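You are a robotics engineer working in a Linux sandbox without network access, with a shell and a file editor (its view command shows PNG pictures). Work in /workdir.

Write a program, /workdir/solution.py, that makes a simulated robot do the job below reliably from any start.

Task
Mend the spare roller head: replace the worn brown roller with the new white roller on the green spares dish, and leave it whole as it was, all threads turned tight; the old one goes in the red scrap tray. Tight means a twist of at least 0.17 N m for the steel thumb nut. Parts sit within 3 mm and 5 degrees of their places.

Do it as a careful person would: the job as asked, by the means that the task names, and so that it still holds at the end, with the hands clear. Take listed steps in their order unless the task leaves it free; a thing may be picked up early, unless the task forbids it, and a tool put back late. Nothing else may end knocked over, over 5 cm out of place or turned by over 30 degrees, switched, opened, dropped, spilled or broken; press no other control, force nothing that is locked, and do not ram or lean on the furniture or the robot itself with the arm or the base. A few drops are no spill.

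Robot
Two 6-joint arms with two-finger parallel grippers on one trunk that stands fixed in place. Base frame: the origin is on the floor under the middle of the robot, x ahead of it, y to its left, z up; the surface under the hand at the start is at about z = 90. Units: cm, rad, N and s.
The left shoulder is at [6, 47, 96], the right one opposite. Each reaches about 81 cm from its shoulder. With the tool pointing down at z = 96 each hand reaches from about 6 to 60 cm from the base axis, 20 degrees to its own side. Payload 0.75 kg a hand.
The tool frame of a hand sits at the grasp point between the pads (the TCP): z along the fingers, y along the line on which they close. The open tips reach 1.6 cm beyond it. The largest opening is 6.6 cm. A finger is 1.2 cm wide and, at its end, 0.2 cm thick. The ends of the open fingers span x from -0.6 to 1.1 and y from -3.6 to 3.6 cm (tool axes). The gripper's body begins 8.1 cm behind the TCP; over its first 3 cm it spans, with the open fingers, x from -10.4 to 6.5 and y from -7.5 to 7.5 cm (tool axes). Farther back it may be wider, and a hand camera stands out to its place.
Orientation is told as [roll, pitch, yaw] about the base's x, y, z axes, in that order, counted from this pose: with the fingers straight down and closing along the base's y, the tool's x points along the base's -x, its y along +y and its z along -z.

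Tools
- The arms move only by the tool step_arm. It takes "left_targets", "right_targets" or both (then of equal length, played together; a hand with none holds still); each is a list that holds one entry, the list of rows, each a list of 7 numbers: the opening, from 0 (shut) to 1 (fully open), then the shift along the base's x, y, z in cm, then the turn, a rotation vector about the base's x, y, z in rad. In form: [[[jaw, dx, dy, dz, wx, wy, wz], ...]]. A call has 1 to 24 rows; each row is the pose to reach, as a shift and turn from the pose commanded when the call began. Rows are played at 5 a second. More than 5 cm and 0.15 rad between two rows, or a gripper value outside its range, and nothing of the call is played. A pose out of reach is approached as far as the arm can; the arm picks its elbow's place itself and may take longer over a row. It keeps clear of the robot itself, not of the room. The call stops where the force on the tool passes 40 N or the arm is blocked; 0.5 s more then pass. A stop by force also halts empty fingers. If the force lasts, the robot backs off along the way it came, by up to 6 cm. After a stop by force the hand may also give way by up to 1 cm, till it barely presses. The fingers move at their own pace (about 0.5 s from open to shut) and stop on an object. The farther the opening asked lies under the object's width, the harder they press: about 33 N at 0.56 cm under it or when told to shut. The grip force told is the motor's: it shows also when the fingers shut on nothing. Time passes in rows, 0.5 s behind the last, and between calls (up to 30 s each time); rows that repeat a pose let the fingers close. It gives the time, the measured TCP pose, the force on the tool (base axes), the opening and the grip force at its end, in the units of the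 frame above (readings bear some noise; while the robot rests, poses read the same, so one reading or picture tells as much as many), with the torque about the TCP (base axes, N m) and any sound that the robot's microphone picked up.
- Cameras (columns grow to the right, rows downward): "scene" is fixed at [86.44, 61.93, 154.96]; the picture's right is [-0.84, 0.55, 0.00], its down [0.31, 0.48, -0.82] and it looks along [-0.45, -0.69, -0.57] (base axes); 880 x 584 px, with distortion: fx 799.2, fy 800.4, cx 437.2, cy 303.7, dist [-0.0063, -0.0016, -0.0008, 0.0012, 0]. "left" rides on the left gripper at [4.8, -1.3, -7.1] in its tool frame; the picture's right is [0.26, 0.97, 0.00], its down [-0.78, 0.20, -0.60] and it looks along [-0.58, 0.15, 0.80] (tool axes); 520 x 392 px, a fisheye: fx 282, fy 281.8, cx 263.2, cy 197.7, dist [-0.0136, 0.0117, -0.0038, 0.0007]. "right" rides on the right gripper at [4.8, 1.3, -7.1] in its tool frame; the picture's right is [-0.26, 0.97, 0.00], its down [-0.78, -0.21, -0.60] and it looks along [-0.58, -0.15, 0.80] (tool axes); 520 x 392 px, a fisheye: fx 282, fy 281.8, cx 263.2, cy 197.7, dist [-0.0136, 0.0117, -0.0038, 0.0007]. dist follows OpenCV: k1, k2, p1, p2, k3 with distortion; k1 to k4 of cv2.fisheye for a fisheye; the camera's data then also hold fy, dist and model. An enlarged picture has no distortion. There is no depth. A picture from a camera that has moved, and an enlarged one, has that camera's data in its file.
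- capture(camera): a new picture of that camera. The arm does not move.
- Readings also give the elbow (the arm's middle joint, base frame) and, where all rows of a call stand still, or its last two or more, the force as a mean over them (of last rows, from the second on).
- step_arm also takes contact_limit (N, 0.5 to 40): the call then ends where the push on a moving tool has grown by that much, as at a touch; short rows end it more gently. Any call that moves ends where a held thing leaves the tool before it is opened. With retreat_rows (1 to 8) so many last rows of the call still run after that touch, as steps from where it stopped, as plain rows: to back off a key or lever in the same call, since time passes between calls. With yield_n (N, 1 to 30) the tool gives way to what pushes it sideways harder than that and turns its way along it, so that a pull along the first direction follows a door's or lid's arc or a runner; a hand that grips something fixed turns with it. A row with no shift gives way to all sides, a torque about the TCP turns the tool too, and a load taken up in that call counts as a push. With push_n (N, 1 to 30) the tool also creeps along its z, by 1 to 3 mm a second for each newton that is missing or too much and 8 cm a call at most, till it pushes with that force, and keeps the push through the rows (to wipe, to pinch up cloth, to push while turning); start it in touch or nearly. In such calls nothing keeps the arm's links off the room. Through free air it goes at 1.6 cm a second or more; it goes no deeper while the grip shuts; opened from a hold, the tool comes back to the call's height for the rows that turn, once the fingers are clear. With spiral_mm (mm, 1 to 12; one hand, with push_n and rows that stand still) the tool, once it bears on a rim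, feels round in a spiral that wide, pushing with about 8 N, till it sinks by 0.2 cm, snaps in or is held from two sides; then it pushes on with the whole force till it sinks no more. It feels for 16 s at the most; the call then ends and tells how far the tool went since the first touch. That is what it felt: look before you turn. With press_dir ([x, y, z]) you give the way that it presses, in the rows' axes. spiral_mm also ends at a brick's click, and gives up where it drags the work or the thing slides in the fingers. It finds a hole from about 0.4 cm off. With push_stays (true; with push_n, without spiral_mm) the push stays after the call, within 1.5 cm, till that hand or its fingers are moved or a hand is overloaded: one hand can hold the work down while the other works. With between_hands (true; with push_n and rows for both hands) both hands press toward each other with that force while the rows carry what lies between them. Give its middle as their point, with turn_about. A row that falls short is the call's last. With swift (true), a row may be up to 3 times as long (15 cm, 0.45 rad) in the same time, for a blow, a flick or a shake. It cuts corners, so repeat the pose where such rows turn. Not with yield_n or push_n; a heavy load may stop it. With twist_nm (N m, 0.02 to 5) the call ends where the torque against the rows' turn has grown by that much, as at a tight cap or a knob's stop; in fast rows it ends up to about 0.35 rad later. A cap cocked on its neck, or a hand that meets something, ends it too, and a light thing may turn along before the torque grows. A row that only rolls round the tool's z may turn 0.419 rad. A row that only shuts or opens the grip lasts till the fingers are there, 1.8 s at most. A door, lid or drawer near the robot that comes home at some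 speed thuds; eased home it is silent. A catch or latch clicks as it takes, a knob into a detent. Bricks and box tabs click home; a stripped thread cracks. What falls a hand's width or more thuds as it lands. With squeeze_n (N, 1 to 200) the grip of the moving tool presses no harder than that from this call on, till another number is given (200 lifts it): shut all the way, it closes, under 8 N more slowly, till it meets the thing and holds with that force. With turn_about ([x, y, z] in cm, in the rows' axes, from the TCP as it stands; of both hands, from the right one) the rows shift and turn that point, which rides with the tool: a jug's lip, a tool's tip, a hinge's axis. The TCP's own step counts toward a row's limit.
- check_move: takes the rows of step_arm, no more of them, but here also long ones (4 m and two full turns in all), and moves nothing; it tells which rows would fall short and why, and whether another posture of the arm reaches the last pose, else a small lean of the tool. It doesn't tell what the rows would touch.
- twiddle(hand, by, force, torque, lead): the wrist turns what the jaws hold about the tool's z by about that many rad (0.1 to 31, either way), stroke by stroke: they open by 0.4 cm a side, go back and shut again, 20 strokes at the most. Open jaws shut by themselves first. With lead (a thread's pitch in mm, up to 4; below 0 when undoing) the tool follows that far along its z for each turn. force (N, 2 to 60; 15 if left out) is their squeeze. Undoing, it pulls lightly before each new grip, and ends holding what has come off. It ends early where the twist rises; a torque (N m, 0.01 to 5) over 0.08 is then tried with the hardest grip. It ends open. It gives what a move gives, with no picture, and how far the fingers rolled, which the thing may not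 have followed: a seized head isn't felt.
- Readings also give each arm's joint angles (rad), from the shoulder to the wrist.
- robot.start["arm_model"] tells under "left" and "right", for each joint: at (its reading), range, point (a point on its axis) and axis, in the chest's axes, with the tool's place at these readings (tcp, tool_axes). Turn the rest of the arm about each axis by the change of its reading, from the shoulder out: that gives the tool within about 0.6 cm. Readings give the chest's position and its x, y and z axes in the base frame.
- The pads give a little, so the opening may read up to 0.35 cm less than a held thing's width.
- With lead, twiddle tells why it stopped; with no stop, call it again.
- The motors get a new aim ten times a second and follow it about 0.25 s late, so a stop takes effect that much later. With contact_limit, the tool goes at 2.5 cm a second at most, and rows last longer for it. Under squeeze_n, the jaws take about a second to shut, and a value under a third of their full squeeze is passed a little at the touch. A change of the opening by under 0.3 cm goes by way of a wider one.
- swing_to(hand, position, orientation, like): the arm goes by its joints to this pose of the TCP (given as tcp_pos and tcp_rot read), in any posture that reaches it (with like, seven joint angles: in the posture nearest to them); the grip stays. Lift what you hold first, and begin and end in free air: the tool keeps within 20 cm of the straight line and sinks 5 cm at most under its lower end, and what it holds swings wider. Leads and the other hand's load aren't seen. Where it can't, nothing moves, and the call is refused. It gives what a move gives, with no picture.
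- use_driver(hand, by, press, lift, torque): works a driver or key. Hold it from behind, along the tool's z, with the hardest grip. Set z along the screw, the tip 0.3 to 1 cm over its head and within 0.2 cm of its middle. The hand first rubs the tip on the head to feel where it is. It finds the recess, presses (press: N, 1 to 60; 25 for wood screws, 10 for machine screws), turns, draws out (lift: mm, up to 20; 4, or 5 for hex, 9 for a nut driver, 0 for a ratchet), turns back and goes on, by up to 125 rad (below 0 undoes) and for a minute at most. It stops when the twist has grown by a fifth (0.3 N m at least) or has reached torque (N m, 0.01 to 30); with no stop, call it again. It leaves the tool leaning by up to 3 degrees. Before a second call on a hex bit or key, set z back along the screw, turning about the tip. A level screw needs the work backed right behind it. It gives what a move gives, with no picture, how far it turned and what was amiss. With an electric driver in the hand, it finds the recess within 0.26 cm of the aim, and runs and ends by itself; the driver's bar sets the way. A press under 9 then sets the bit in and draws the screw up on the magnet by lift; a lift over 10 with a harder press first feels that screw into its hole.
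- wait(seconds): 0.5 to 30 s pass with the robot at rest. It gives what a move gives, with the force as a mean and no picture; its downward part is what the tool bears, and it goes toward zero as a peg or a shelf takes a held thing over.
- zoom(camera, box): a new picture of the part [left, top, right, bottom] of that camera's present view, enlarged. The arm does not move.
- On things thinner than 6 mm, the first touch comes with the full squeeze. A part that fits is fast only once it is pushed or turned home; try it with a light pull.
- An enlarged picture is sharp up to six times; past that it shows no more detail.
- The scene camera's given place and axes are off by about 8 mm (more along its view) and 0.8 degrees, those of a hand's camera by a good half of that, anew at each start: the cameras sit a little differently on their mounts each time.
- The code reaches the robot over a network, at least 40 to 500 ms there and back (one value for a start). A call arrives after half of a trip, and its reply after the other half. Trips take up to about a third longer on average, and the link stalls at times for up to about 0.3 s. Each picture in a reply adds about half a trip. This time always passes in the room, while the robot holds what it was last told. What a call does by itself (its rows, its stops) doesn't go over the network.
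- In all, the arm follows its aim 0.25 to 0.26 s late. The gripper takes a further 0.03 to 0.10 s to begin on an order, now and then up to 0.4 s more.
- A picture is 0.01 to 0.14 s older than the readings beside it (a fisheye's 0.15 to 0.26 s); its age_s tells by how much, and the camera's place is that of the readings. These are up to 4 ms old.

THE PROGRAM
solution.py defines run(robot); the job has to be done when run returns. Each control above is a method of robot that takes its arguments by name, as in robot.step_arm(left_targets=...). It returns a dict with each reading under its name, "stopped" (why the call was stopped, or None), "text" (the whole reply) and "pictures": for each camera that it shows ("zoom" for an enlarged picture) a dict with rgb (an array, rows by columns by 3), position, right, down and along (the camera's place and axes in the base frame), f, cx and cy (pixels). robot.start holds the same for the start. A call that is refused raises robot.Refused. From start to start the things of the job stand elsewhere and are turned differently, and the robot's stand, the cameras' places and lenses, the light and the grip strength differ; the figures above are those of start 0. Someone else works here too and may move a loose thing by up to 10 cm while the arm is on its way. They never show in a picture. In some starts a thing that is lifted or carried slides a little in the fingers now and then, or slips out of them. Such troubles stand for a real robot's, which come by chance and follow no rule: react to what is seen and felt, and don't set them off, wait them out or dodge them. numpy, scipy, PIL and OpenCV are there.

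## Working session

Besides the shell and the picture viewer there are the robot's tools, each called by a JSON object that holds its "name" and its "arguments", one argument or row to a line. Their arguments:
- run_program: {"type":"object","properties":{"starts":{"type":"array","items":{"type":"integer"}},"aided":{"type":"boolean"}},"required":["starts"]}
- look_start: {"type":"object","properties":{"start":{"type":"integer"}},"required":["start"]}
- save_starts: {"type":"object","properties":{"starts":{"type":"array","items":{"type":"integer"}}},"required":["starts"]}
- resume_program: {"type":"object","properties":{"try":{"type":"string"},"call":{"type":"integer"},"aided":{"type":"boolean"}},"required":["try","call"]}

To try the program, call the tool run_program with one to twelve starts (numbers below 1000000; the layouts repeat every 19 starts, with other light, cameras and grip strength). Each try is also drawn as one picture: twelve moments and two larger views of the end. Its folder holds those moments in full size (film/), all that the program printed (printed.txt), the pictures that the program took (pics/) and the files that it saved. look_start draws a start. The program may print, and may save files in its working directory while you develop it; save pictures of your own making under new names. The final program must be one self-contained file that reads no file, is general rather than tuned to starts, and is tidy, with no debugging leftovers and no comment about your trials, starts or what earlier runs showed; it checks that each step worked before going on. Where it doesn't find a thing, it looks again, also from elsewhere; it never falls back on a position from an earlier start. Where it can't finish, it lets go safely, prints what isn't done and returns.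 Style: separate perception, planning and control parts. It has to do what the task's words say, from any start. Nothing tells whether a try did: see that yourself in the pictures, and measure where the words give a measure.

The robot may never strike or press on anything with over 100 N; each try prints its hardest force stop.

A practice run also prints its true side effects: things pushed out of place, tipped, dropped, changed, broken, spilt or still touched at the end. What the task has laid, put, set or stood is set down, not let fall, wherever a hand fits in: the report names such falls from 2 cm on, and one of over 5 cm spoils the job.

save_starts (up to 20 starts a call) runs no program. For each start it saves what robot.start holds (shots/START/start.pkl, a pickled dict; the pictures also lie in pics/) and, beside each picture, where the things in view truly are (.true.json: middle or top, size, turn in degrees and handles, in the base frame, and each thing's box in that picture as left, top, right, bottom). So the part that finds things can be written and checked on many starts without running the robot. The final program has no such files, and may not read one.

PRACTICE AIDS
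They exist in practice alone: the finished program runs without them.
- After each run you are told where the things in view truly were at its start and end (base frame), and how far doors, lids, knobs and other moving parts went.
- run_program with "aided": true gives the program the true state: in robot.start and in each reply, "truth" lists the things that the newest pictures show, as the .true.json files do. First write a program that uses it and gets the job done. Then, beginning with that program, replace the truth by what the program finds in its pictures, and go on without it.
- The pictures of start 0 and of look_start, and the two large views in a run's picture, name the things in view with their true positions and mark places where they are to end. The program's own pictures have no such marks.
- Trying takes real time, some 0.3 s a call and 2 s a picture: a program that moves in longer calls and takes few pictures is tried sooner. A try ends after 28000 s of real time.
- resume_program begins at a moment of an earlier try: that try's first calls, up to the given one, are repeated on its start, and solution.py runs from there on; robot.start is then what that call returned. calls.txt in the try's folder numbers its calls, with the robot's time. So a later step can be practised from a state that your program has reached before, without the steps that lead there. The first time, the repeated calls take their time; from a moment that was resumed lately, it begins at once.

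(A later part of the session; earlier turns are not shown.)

{"name": "resume_program", "arguments": {
  "try": "027_start11",
  "call": 143
}}

```text
start 11: the program ran to its end; ended at 359 s after 6 calls; force stops 0; side effects: none; picture: runs/028_start11/film.png
truly, at the start (base frame, cm): white roller middle [59.6, 25.3, 91.1], turned -25.0 degrees; white roller middle [49.1, 13.2, 94.7], turned -90.0 degrees; white roller middle [49.1, 16.8, 94.7], turned -90.0 degrees; black rotor plate middle [48.0, 15.0, 96.8], turned -90.0 degrees; clear head cover middle [48.0, 15.0, 97.0], turned -90.0 degrees; steel thumb nut middle [48.0, 20.2, 98.2], turned -90.0 degrees; steel thumb nut middle [48.0, 9.8, 98.2], turned -90.0 degrees; worn brown roller middle [45.9, 15.0, 94.7], turned -90.0 degrees; red scrap tray top [52.5, -10.4, 90.4], turned -64.0 degrees; spare roller head middle [48.0, 15.0, 94.2], turned -90.0 degrees; red scrap tray middle [52.5, -10.4, 91.2], turned -64.0 degrees; green spares dish middle [53.1, 1.5, 90.4], turned -111.0 degrees; pump plug middle [60.7, -32.7, 107.0], turned -90.0 degrees
truly, at the end (base frame, cm): white roller middle [59.9, 25.7, 91.1], turned -22.0 degrees; white roller middle [49.0, 13.2, 94.7], turned -91.0 degrees; white roller middle [49.0, 16.8, 94.7], turned -91.0 degrees; black rotor plate middle [47.9, 15.0, 96.8], turned -91.0 degrees; clear head cover middle [47.9, 15.0, 97.0], turned -91.0 degrees; steel thumb nut middle [46.8, 29.3, 90.8], turned -38.0 degrees; steel thumb nut middle [54.0, 33.5, 90.8], turned -27.0 degrees; red scrap tray top [52.5, -10.4, 90.4], turned -64.0 degrees; pump plug middle [60.7, -32.7, 107.0], turned -90.0 degrees; spare roller head middle [47.9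, 15.0, 94.2], turned -91.0 degrees; red scrap tray middle [52.5, -10.4, 91.2], turned -64.0 degrees
gave up 3 the left arm does not get to its aim
```

```bash
cd /workdir; ls runs | tail -2; grep -v truth runs/028*/log.txt | cut -c1-600
```

```text
027_start8
028_start11
STEP 3 take the cover off | call 143 t 342 real 383
   grasp cover left cost 0.29 roll -0.90 lean 0.16 crowd 0.00 strain 0.29
TEXT 24 None [] [0.148, 0.986, 0.0, 0.271, 0.812, 2.197, 1.117] 344.5
TEXT 5 None [] [0.159, 0.962, 0.0, 0.335, 0.778, 2.18, 1.026] 345.9
   head sup 0.51 1099 [ 0.377 -0.511  0.335] [-0.347  2.231 -0.56 ] True #0
      s [ -3.049 -12.289  -2.985] [  -9.918  -60.857 -107.952] j2 0.34 [ 40. -30.] [10.447  6.312]
TEXT 20 None [] [0.213, 1.112, 0.0, 0.38, 0.698, 2.211, 1.187] 351.4
      s [ -1.726 -11.123   6.12 ] [ -30.929  -62.005 -117.768] j2 0.38 [ 40. -30.] [10.559  6.312]
SETBACK the left arm does not get to its aim | call 147 t 351 real 391
GAVE UP the left arm does not get to its aim
STEP end | call 147 t 351 real 391
TEXT 19 None [] [-0.105, 0.309, 0.0, 1.285, 0.789, 1.333, 2.588] 356.0
```

```bash
cd /workdir; for f in runs/02[567]*/log.txt; do grep -n "STOP.*held thing left" $f | while IFS=: read n rest; do echo "== $f $(echo $rest | cut -c1-30)"; sed -n "$((n-4)),$((n+1))p" $f | grep -v "      s " | cut -c1-330 | sed 's/roller([^)]*94.7)[^ ]* //g'; done; done
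```

```text
== runs/025_start12/log.txt STOP 72 stopped in row 1 (left
   load thumb nut sup 0.03 156 [-0.28   0.011 -0.058 -0.    -0.009 -0.   ] 1.2
   truth#71 roller(39.0,33.5,91.1)/112/0 plate(42.9,20.3,96.8)/-89/0 cover(42.9,20.2,97.0)/-89/0 nut(46.6,37.8,90.8)/71/180 nut(43.0,15.0,98.2)/-89/0 brown(40.8,20.2,94.7)/-89/0 head(42.9,20.2,94.2)/-89/0
SETBACK the thumb nut does not sit well in the fingers | call 71 t 166 real 323
   spot cost 0.07 [48.4 33.2 90. ]
   STOP 72 stopped in row 1 (left hand): the held thing left the tool; the commanded pose is now the measured one
   truth#72 roller(39.0,33.5,91.1)/112/0 plate(42.9,20.3,96.8)/-89/0 cover(42.9,20.2,97.0)/-89/0 nut(46.6,37.8,90.8)/71/180 nut(43.0,15.0,98.2)/-89/0 brown(40.8,20.2,94.7)/-89/0 head(42.9,20.2,94.2)/-89/0
== runs/025_start7/log.txt STOP 276 stopped in row 15 (le
   find_head []
   find_head []
   find_head []
   SOUND 276 ['heard: thud']
   STOP 276 stopped in row 15 (left hand): the held thing left the tool; the commanded pose is now the measured one
   truth#276 plate(45.7,51.6,91.0)/-54/0 cover(46.3,28.4,90.4)/-28/0 nut(38.2,19.6,90.8)/-20/0 nut(47.7,15.0,90.8)/79/0 brown(44.1,-7.6,91.5)/-36/0
== runs/026_start0/log.txt STOP 132 stopped in row 13 (le
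   lifted [-0.013 -0.046  1.102] of 2.70 [ 0.5 -0.5 -3. ] 5.29
   lifted [-0.032  0.05   2.6  ] of 2.70 [ 1.2 -1.9 -1.9] 5.29
   load cover sup 0.79 782 [ 0.004 -0.056  0.023 -0.007  0.009  0.01 ] 5.29 #14
   spot cost 1.56 [44.8 39.2 90. ]
   STOP 132 stopped in row 13 (left hand): the held thing left the tool; the commanded pose is now the measured one
   truth#132 roller(39.2,1.2,91.1)/-51/0 plate(38.0,15.0,96.8)/-90/0 cover(43.9,28.9,91.3)/-62/19 nut(39.8,29.1,90.8)/-31/0 nut(49.3,18.1,90.8)/-38/0 brown(35.9,15.0,94.7)/-90/0 head(38.0,15.0,94.2)/-90/0
== runs/026_start18/log.txt STOP 134 stopped in row 7 (lef
   lifted [-0.005  0.036  1.629] of 1.20 [-4.4  4.6 -3.4] 2.35
   load thumb nut sup 0.63 146 [-0.106  0.002  0.033  0.034  0.032 -0.   ] 2.35 #27
   spot cost 1.01 [52.8 24.4 90. ]
   STOP 134 stopped in row 7 (left hand): the held thing left the tool; the commanded pose is now the measured one
   truth#134 roller(35.5,20.4,91.1)/62/0 plate(42.9,20.0,96.8)/-90/0 cover(42.9,20.0,97.0)/-90/0 nut(45.2,33.9,90.8)/-26/0 nut(42.9,14.8,98.8)/-51/0 brown(40.8,20.0,94.7)/-90/0 head(42.9,20.0,94.2)/-90/0 tray(41.9,-4.8,91.2)/-96/0
== runs/026_start3/log.txt STOP 72 stopped in row 1 (left
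   spot cost 0.60 [42.4 24.8 90. ]
   spot cost 0.60 [42.4 24.8 90. ]
   release cost 0.04 roll 0.12 tilt 0.00
   load thumb nut sup 0.48 49 [ 0.525 -0.518  0.623 -0.219 -0.264 -0.014] 1.2 #8
   STOP 72 stopped in row 1 (left hand): the held thing left the tool; the commanded pose is now the measured one
   truth#72 roller(41.4,-0.9,91.1)/18/0 plate(43.0,10.0,96.8)/-90/0 cover(43.0,10.0,97.0)/-90/0 nut(40.7,28.8,90.8)/80/180 nut(43.0,4.8,98.2)/-90/0 brown(40.9,10.0,94.7)/-90/0 head(43.0,10.0,94.2)/-90/0 tray(50.6,-6.7,91.2)/-119/0
== runs/026_start3/log.txt STOP 136 stopped in row 4 (lef
   gripped cover 5.29 33.0
   lifted [-0.013 -0.011  1.452] of 2.70 [-3.2  4.7 -2.8] 5.29
   STOP 136 stopped in row 4 (left hand): the held thing left the tool; the commanded pose is now the measured one
   truth#136 roller(41.4,-0.9,91.1)/18/0 plate(43.0,10.0,96.8)/-90/0 cover(43.0,9.9,97.0)/-90/0 nut(40.7,28.8,90.8)/80/180 nut(50.2,21.5,90.8)/21/0 brown(40.9,10.0,94.7)/-90/0 head(43.0,10.0,94.2)/-90/0 tray(50.6,-6.7,91.2)/-119/0
== runs/026_start7/log.txt STOP 353 stopped in row 9 (lef
   grip [ 0.006 -0.004  0.195] 2.45 [0.   0.03 0.09] 98.3/40
   stroke -5.59 [ 0.008 -0.015  0.26 ] 2.4 [ 1.6 -1.4  1.4] [0.05 0.05 0.05] None 98.3/70
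   grip [ 0.057 -0.124  0.187] 2.45 [-0.02 -0.05  0.03] 98.3/70
   STOP 353 stopped in row 9 (left hand): the held thing left the tool; the commanded pose is now the measured one
   stroke -2.83 [-0.076  0.513  0.191] 0.0 [ 2.5 -5.2  7. ] [ 0.12  0.07 -0.06] stopped in row 9 (left hand): the held thing left the tool; the commanded pose is now the measured o 98.2/35
== runs/026_start7/log.txt STOP 424 stopped in row 1 (lef
   stroke -5.60 [ 0.056 -0.089  0.047] 2.44 [-2.1  2.9  0.3] [-0.03 -0.01  0.08] None 98.3/23 98.2/25
   grip [-0.048 -0.076 -0.162] 2.46 [-0.05  0.    0.  ] 98.3/23 98.2/25
   stroke -5.60 [-0.016  0.507 -0.184] 0.16 [-5.7  9.2  3.7] [ 0.03 -0.05  0.14] None 98.2/-83 98.2/17
   STOP 424 stopped in row 1 (left hand): the held thing left the tool; the commanded pose is now the measured one
   truth#424 plate(39.2,3.6,96.8)/-91/0 cover(39.3,3.6,97.0)/-91/0 nut(39.3,8.8,98.2)/-84/0 nut(39.2,-1.6,98.2)/16/0 brown(44.3,-7.5,91.5)/-64/0 head(39.3,3.6,94.2)/-91/0 tray(44.3,-7.6,91.2)/171/0
== runs/026_start7/log.txt STOP 446 stopped in row 4 (lef
   stroke -5.60 [ 0.779 -0.38   0.274] 1.06 [  9.9 -10.3   1.5] [-0.04 -0.1   0.09] None 98.2/-81 98.2/22
   grip [-0.435 -0.291  0.051] 2.38 [ 0.05  0.17 -0.05] 98.2/-81 98.2/21
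   STOP 446 stopped in row 4 (left hand): the held thing left the tool; the commanded pose is now the measured one
   stroke -1.29 [-1.938 -1.226  0.104] 0.0 [ 2.4 -2.4  0.6] [ 0.09  0.03 -0.05] stopped in row 4 (left hand): the held thing left the tool; the commanded pose is now the measured o 98.2/-82 98.2/21
== runs/027_start11/log.txt STOP 120 stopped in row 9 (lef
   lifted [-0.077  0.012  1.181] of 1.20 [-4.9  5.1 -2.7] 2.38
   load thumb nut sup 0.58 157 [-0.083  0.    -0.023 -0.019 -0.018  0.001] 2.38 #13
   spot cost 1.25 [53.2 30.  90. ]
   STOP 120 stopped in row 9 (left hand): the held thing left the tool; the commanded pose is now the measured one
   truth#120 roller(59.6,25.3,91.1)/-25/0 plate(47.9,15.0,96.8)/-91/0 cover(47.9,15.0,97.0)/-91/0 nut(47.0,29.2,90.8)/-40/0 nut(60.2,22.8,91.3)/47/90 brown(45.8,15.0,94.7)/-91/0 head(47.9,15.0,94.2)/-91/0
```

```bash
cd /workdir && ls && ls dev && wc -l dev/m*.py && cat dev/build.sh
```

```text
__pycache__
dev
mont.py
pics
runs
shots
solution.py
start0
tab.py
v
__pycache__
base.py
build.sh
bundle.py
col.py
dbg.py
ed.py
fing.pkl
fing.py
fing2.py
fr1.py
fr2.py
geo.py
head1.py
head2.pkl
head2.py
kin1.py
m10_geometry.py
m20_parts.py
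m30_fit.py
m35_find.py
m36_view.py
m38_eye.py
m40_plan.py
m50_arm.py
m60_hand.py
m70_job.py
mont.py
old1
old2
old_arm.txt
old_common.txt
sc1.py
sc2.py
sc3.py
sv.py
sv2.py
sv3.py
sv4.py
t1.py
t2.py
t3.py
t4.py
x1.py
x2.py
x3.py
x4.py
x5.py
x6.py
x7.py
x8.py
x9.py
x_common.py
x_drop.py
x_roll.py
x_short.py
x_t.py
   226 dev/m10_geometry.py
   168 dev/m20_parts.py
   181 dev/m30_fit.py
    68 dev/m35_find.py
   199 dev/m36_view.py
   179 dev/m38_eye.py
   234 dev/m40_plan.py
   322 dev/m50_arm.py
   354 dev/m60_hand.py
   279 dev/m70_job.py
    13 dev/mont.py
  2223 total
#!/bin/bash
# build.sh [extra.py]: concatenates the modules (and an experiment) into solution.py
cd /workdir/dev; cat m[0-9]*.py $1 > ../solution.py; python3 -m py_compile ../solution.py && echo built
```

```bash
cd /workdir/dev && cat m10_geometry.py m20_parts.py
```

```text
from functools import partial

import cv2
import numpy as np
from scipy.linalg import block_diag
from scipy.spatial import ConvexHull
from scipy.spatial.transform import Rotation

# ======================================================================================
# Geometry. Lengths are in cm, angles in rad; a pose is a 4 x 4 matrix.
# ======================================================================================

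UP = np.array([0.0, 0.0, 1.0])
TOOL_DOWN = np.diag([-1.0, 1.0, -1.0])


def turn(vector):
    return Rotation.from_rotvec(vector).as_matrix()


def turn_vector(matrix):
    return Rotation.from_matrix(matrix).as_rotvec()


def pose(position=(0, 0, 0), rotation=None):
    result = np.eye(4)
    result[:3, 3] = position
    if rotation is not None:
        result[:3, :3] = rotation
    return result


def upright(x, y, z, yaw=0.0):
    return pose((x, y, z), turn(UP * yaw))


def inverse(p):
    return pose(-p[:3, :3].T @ p[:3, 3], p[:3, :3].T)


def apply(p, points):
    return np.asarray(points, float) @ p[:3, :3].T + p[:3, 3]


def nudge(vector):
    """The pose for a shift and a rotation vector, given as six numbers."""
    return pose(vector[:3], turn(vector[3:]))


def as_vector(p):
    return np.r_[p[:3, 3], turn_vector(p[:3, :3])]


def adjoint(p):
    """The matrix that carries a small shift and turn from a pose's own frame to its parent's."""
    rotation = p[:3, :3]
    return np.block([[rotation, np.cross(p[:3, 3], rotation.T).T], [np.zeros((3, 3)), rotation]])


def unit(v):
    return v / np.maximum(np.linalg.norm(v, axis=-1, keepdims=True), 1e-12)


def wrap(angle, period=2 * np.pi):
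    return (angle + period / 2) % period - period / 2


def yaw_of(p):
    return np.arctan2(p[1, 0], p[0, 0])


def tilt_of(p):
    return np.arccos(np.clip(p[2, 2], -1, 1))


def pose_error(target, actual):
    """Shift and turn, in the base's axes, that lead from one pose to another."""
    return np.r_[target[:3, 3] - actual[:3, 3], turn_vector(target[:3, :3] @ actual[:3, :3].T)]


def shifted(p, error):
    return pose(p[:3, 3] + error[:3], turn(error[3:]) @ p[:3, :3])


def raised(p, height):
    return pose(UP * height) @ p


def levelled(p):
    return upright(*p[:3, 3], yaw_of(p))


def turned(p, period, step):
    """A pose turned about the vertical, step by step through a period."""
    return [upright(0, 0, 0, yaw) @ p for yaw in np.arange(0, max(period - 0.01, 0.01), step)]


# ======================================================================================
# Shapes: solids that yield their edges, block sight lines and tell how far off they are
# ======================================================================================


def line_samples(a, b, spacing):
    a, b = np.asarray(a, float), np.asarray(b, float)
    count = max(2, int(np.linalg.norm(b - a) / spacing))
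    share = (np.arange(count)[:, None] + 0.5) / count
    return a + share * (b - a), np.tile(unit(b - a), (count, 1))


def circle_samples(centre, radius, spacing):
    count = max(12, int(2 * np.pi * radius / spacing))
    angle = np.arange(count) * 2 * np.pi / count
    cos, sin, zero = np.cos(angle), np.sin(angle), np.zeros(count)
    return np.c_[cos, sin, zero] * radius + centre, np.c_[-sin, cos, zero]


class Cylinder:
    """An upright cylinder; `edges` names those that show: top, foot, sides."""

    def __init__(self, x, y, radius, foot, top, edges="top foot sides", opaque=True):
        self.centre, self.radius, self.foot, self.top = np.array([x, y], float), radius, foot, top
        self.edges, self.opaque = edges, opaque

    def samples(self, eye, spacing):
        found = [circle_samples((*self.centre, z), self.radius, spacing)
                 for name, z in (("top", self.top), ("foot", self.foot)) if name in self.edges]
        to_eye = eye[:2] - self.centre
        distance = np.linalg.norm(to_eye)
        if "sides" in self.edges and distance > 1.3 * self.radius:
            for sign in (-1, 1):
                angle = np.arctan2(to_eye[1], to_eye[0]) + sign * np.arccos(self.radius / distance)
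                rim = self.centre + self.radius * np.array([np.cos(angle), np.sin(angle)])
                found.append(line_samples((*rim, self.foot), (*rim, self.top), spacing))
        return found

    def blocks(self, points, eye, margin):
        ray = eye - points
        start = points[:, :2] - self.centre
        a = (ray[:, :2] ** 2).sum(1) + 1e-12
        b = (start * ray[:, :2]).sum(1)
        root = b * b - a * ((start ** 2).sum(1) - max(self.radius + margin, 0) ** 2)
        half = np.sqrt(np.maximum(root, 0))
        rise = np.where(np.abs(ray[:, 2]) < 1e-9, 1e-9, ray[:, 2])
        low, high = (self.foot - margin - points[:, 2]) / rise, (self.top + margin - points[:, 2]) / rise
        enter = np.maximum(np.maximum((-b - half) / a, np.minimum(low, high)), 0)
        leave = np.minimum(np.minimum((-b + half) / a, np.maximum(low, high)), 1)
        return (root > 0) & (enter < leave)

    def distance(self, points):
        return np.maximum(np.linalg.norm(points[..., :2] - self.centre, axis=-1) - self.radius, points[..., 2] - self.top)


class Hull:
    """The convex hull of some corners; `lines` are the edges that show."""

    def __init__(self, corners, lines=(), opaque=True):
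        self.planes = np.unique(ConvexHull(corners).equations.round(9), axis=0)
        self.lines, self.opaque = lines, opaque

    def samples(self, eye, spacing):
        return [line_samples(a, b, spacing) for a, b in self.lines]

    def blocks(self, points, eye, margin):
        outside = points @ self.planes[:, :3].T + self.planes[:, 3] - margin
        rate = (eye - points) @ self.planes[:, :3].T
        rate = np.where(np.abs(rate) < 1e-9, 1e-9, rate)
        crossing = -outside / rate
        enter = np.where(rate < 0, crossing, 0).max(1).clip(min=0)
        leave = np.where(rate > 0, crossing, 1).min(1).clip(max=1)
        return enter < leave

    def distance(self, points):
        return (points @ self.planes[:, :3].T + self.planes[:, 3]).max(-1)


def prism(outline, foot, top, edges="top foot sides", opaque=True):
    low, high = [(*p, foot) for p in outline], [(*p, top) for p in outline]
    lines = []
    for name, ring in (("top", high), ("foot", low)):
        if name in edges:
            lines += zip(ring, ring[1:] + ring[:1])
    if "sides" in edges:
        lines += zip(low, high)
    return Hull(low + high, lines, opaque)


def slab(half_x, half_y, foot, top, **options):
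    outline = [(half_x, half_y), (-half_x, half_y), (-half_x, -half_y), (half_x, -half_y)]
    return prism(outline, foot, top, **options)


def ring(x, y, radius, z):
    return Cylinder(x, y, radius, z, z, "top", opaque=False)


def hidden(points, eye, solids, margin):
    blocked = np.zeros(len(points), bool)
    for solid in solids:
        if solid.opaque:
            blocked |= solid.blocks(points, eye, margin)
    return blocked


def room(points, bodies):
    """How far each point is from the nearest of some bodies, given as (solids, pose)."""
    distances = []
    for solids, place in bodies:
        local = apply(inverse(place), points)
        distances += [solid.distance(local) for solid in solids]
    return np.min(distances, axis=0)


def visible_edges(solids, place, others, spacing):
    """Points and tangents, in the body's frame, of the edges that a camera at the origin sees.

    `others` lists (solids, pose in the camera's frame, margin) of what may stand in front.
    """
    eye = inverse(place)[:3, 3]
    found = [(p, t, np.full(len(p), 100 * i + j)) for i, solid in enumerate(solids)
             for j, (p, t) in enumerate(solid.samples(eye, spacing))]
    points, tangents, groups = (np.concatenate(column) for column in zip(*found))
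    keep = ~hidden(points, eye, solids, -0.03)
    for other, other_place, margin in others:
        back = inverse(other_place)
        keep &= ~hidden(apply(back @ place, points), back[:3, 3], other, margin)
    return points[keep], tangents[keep], groups[keep]


# ======================================================================================
# The things of the job. Each has its origin in the middle of its underside, z up.
# The head's x points at its raceway, its y along the line of the two studs.
# ======================================================================================

BENCH_Z = 90.0
STUD_Y, STUD_TOP = 5.2, 8.4
PIN_CIRCLE, PIN_TOP = 2.1, 6.3
PINS = [PIN_CIRCLE * np.array([np.cos(a), np.sin(a)]) for a in np.radians([180, 60, -60])]
ROLLER_SEAT, PLATE_SEAT, COVER_SEAT, NUT_SEAT = 3.6, 5.8, 6.5, 7.4
TRAY_FLOOR, BLOCK_TOP = 0.4, 3.0
FULL_OPENING = 6.6
PAD = np.array([0.35, 0, 1.2])  # the middle of the finger pads, in the tool's frame


def head_shape():
    solids = [slab(4.444, 6.702, 0.39, 2.906), Cylinder(0, 0, 2.893, 3.1, 3.56)]
    for y in (-STUD_Y, STUD_Y):
        solids += [Cylinder(0, y, 0.695, 2.95, COVER_SEAT), Cylinder(0, y, 0.28, COVER_SEAT, STUD_TOP, "top sides")]
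    angles = np.linspace(-1.13, 1.13, 9)
    for a, b in zip(angles, angles[1:]):
        corners = ((3.318, a), (4.191, a), (4.191, b), (3.318, b))
        solids.append(prism([(r * np.cos(t), r * np.sin(t)) for r, t in corners], 2.95, 5.145, "top foot"))
    return solids + [Cylinder(x, y, 0.22, ROLLER_SEAT, PIN_TOP, "top sides") for x, y in PINS]


def roller_shape(x=0.0, y=0.0, z=0.0):
    return [Cylinder(x, y, 0.79, z, z + 2.2), ring(x, y, 0.33, z + 2.2), ring(x, y, 0.33, z)]


def plate_shape(x=0.0, y=0.0, z=0.0):
    holes = [ring(x + dx, y + dy, 0.352, z + dz) for dx, dy in PINS for dz in (0, 0.556)]
    return [Cylinder(x, y, 2.905, z, z + 0.556), Cylinder(x, y, 0.794, z + 0.556, z + 1.915), *holes]


def cover_shape(x=0.0, y=0.0, z=0.0):
    return [slab(2.7, 6.6, z, z + 0.9, opaque=False), ring(x, y, 0.92, z + 0.9)]


def nut_shape(x=0.0, y=0.0, z=0.0):
    return [Cylinder(x, y, 0.74, z, z + 0.52, "foot sides"), Cylinder(x, y, 1.227, z + 0.52, z + 1.6),
            ring(x, y, 0.32, z + 1.6), ring(x, y, 0.32, z)]


def tray_shape():
    return [slab(3.5, 4.5, 0, 2.5, edges="top foot"), slab(3.15, 4.15, 2.4, 2.5, edges="top", opaque=False)]


def tray_walls():
    corners = np.array([(3.5, 4.5), (-3.5, 4.5), (-3.5, -4.5), (3.5, -4.5), (3.5, 4.5)])
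    return [prism([a, b, 0.9 * b, 0.9 * a], 0, 2.5) for a, b in zip(corners, corners[1:])]


def finger_shape(opening):
    """Both fingers in the tool's frame, with the edges that stand out in the hand camera."""
    solids = []
    for side in (-1, 1):
        def at(x, y, z):
            return x, side * (opening / 2 + y), z
        far, near, outer = at(-0.104, -0.01, 1.6), at(0.884, -0.01, 1.6), at(0.884, 0.152, 1.6)
        far_end, outer_end = at(-1.897, 0.491, -3.4), at(1.464, 1.53, -1.4)
        corners = [far, near, outer, at(-0.104, 0.152, 1.6), at(-2.614, 0.691, -5.4), at(2.237, 0.691, -5.4),
                   at(2.237, 3.367, -5.4), at(-2.614, 3.367, -5.4)]
        solids.append(Hull(corners, [(far, far_end), (far, near), (near, outer), (outer, outer_end)]))
        profile = ((2.2, -3.0), (3.3, -4.3), (3.4, -5.2), (2.6, -6.3), (2.6, -8.0), (-2.6, -8.0), (-2.6, -5.4))
        solids.append(Hull([at(x, y, z) for x, z in profile for y in (0.7, 2.9)]))
    return solids


def hand_outline(opening):
    """Points on the outside of a hand, in the tool's frame: fingers, rail and the two cameras."""
    tips, knuckles = np.array([(-0.1, 0.15, 1.6), (0.88, 0.15, 1.6)]), np.array([(-2.6, 3.4, -5.4), (3.4, 3.4, -5.0)])
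    finger = np.concatenate([tips + share * (knuckles - tips) for share in (0, 0.1, 0.2, 0.35, 0.5, 0.75, 1)])
    finger[:, 1] += opening / 2
    rail = [(x, y, -8.1) for x in (-3.4, -1.1, 1.1, 3.4) for y in np.linspace(-7.5, 7.5, 7)]
    cameras = [(x, y, z) for x, z in ((6.5, -7.6), (4.8, -6.6), (-7.5, -9.8), (-10.4, -10.8)) for y in (-2.4, 0, 2.4)]
    return np.concatenate([finger, finger * (1, -1, 1), rail, cameras])


def is_brown(colour):
    return colour is not None and colour[2] < 0.7 * colour[0] and colour[1] > 0.45 * colour[0]


def is_white(colour):
    return colour is not None and colour.min() > max(0.7 * colour.max(), 80)


def is_grey(colour):
    return colour is not None and colour.min() + 10 > 0.6 * colour.max()


class Part:
    """A loose part: where it belongs on the head, and where it is.

    It is either `seated`, `rise` above its seat, or at `place`; `lost` tells that it has to be sought near there,
    and `misses` lists where it was sought in vain.
    A grip is the height of the pads' middle over the part's underside, and the width between them.
    `tilts` are the angles from upright at which it can be laid down; past `most_tilt` it is not met or looks the same.
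    `turn_period` is 0 if it is round; `may_be` tells whether it may have a colour.
    """

    turn_period, contrast, most_tilt, may_be = 0.0, 1.0, np.pi, staticmethod(is_grey)

    def __init__(self, x, y, seated=True):
        self.seat = pose((x, y, self.seat_z))
        self.seated, self.rise, self.place, self.lost, self.misses = seated, 0.0, None, False, []

    def middle(self, place):
        return apply(place, UP * self.height / 2)

    def lowest(self, place):
        rims = np.concatenate([points for solid in self.shape() for points, _ in solid.samples(UP, 0.1)])
        return apply(place, rims)[:, 2].min()

    def stance(self, tilt):
        """The part's pose on a level surface, tipped about its y, with its middle over the origin."""
        tipped = pose(rotation=turn((0, tilt, 0))) @ pose(-UP * self.height / 2)
        return raised(tipped, -self.lowest(tipped))

    def stances(self, tilt):
        """That pose, turned about the vertical in all ways that look different."""
        period = 2 * np.pi if np.sin(tilt) > 0.1 else self.turn_period
        return turned(self.stance(tilt), period, min(np.pi / 8, 1.0 / self.radius))

    def attitudes(self):
        """The part's poses with its middle at the origin, leaning in all ways."""
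        step, centred = min(0.35, 0.42 / np.sqrt(self.radius) + 0.1), pose(-UP * self.height / 2)
        leans = [tilt * turn(UP * azimuth)[0] for tilt in np.arange(0, self.most_tilt + 0.1, step)
                 for azimuth in np.linspace(0, 2 * np.pi, int(2 * np.pi * abs(np.sin(tilt)) / step) + 1, False)]
        yaws = turned(centred, self.turn_period, 1.0 / self.radius) if self.most_tilt < 1 else [centred]
        return [pose(rotation=turn(lean)) @ yawed for lean in leans for yawed in yaws]

    def aligned(self, place, other):
        """A pose of the part that looks the same as `place` and is as near to `other` as can be."""
        if self.most_tilt < np.pi and place[:3, 2] @ (other[:3, 2] + 0.3 * UP) < 0:
            place = place @ pose(UP * self.height, TOOL_DOWN)
        angle = yaw_of(inverse(place) @ other)
        return place @ upright(0, 0, 0, angle - (wrap(angle, self.turn_period) if self.turn_period else 0))


class Nut(Part):
    name, shape = "thumb nut", staticmethod(nut_shape)
    radius, height, seat_z, entry_z = 1.25, 1.6, NUT_SEAT, STUD_TOP
    top_grip, side_grip, tilts = (0.9, 2.45), (1.06, 2.45), (0, np.pi / 2, np.pi)
    undone = 0.0  # how far it has been screwed up its stud, by the count of the wrist's turns


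class Cover(Part):
    name, shape = "cover", staticmethod(cover_shape)
    radius, height, seat_z, entry_z = 7.1, 0.9, COVER_SEAT, STUD_TOP
    top_grip, side_grip, tilts = (0.55, 5.4), (0.45, 5.4), (0,)
    turn_period, contrast, most_tilt, may_be = np.pi, 2.5, 0.7, staticmethod(lambda colour: True)


class Plate(Part):
    name, shape = "rotor plate", staticmethod(plate_shape)
    radius, height, seat_z, entry_z = 2.9, 1.9, PLATE_SEAT, PIN_TOP
    top_grip, side_grip, tilts = (1.2, 1.6), (0.3, 5.8), (0, 1.0, 2.57, np.pi)
    turn_period = 2 * np.pi / 3


class Roller(Part):
    name, shape = "roller", staticmethod(roller_shape)
    radius, height, seat_z, entry_z = 0.8, 2.2, ROLLER_SEAT, PIN_TOP
    top_grip, side_grip, tilts = (1.2, 1.6), (1.1, 1.6), (0, np.pi / 2)
    contrast, most_tilt, may_be = 1.5, np.pi / 2, staticmethod(is_white)
```

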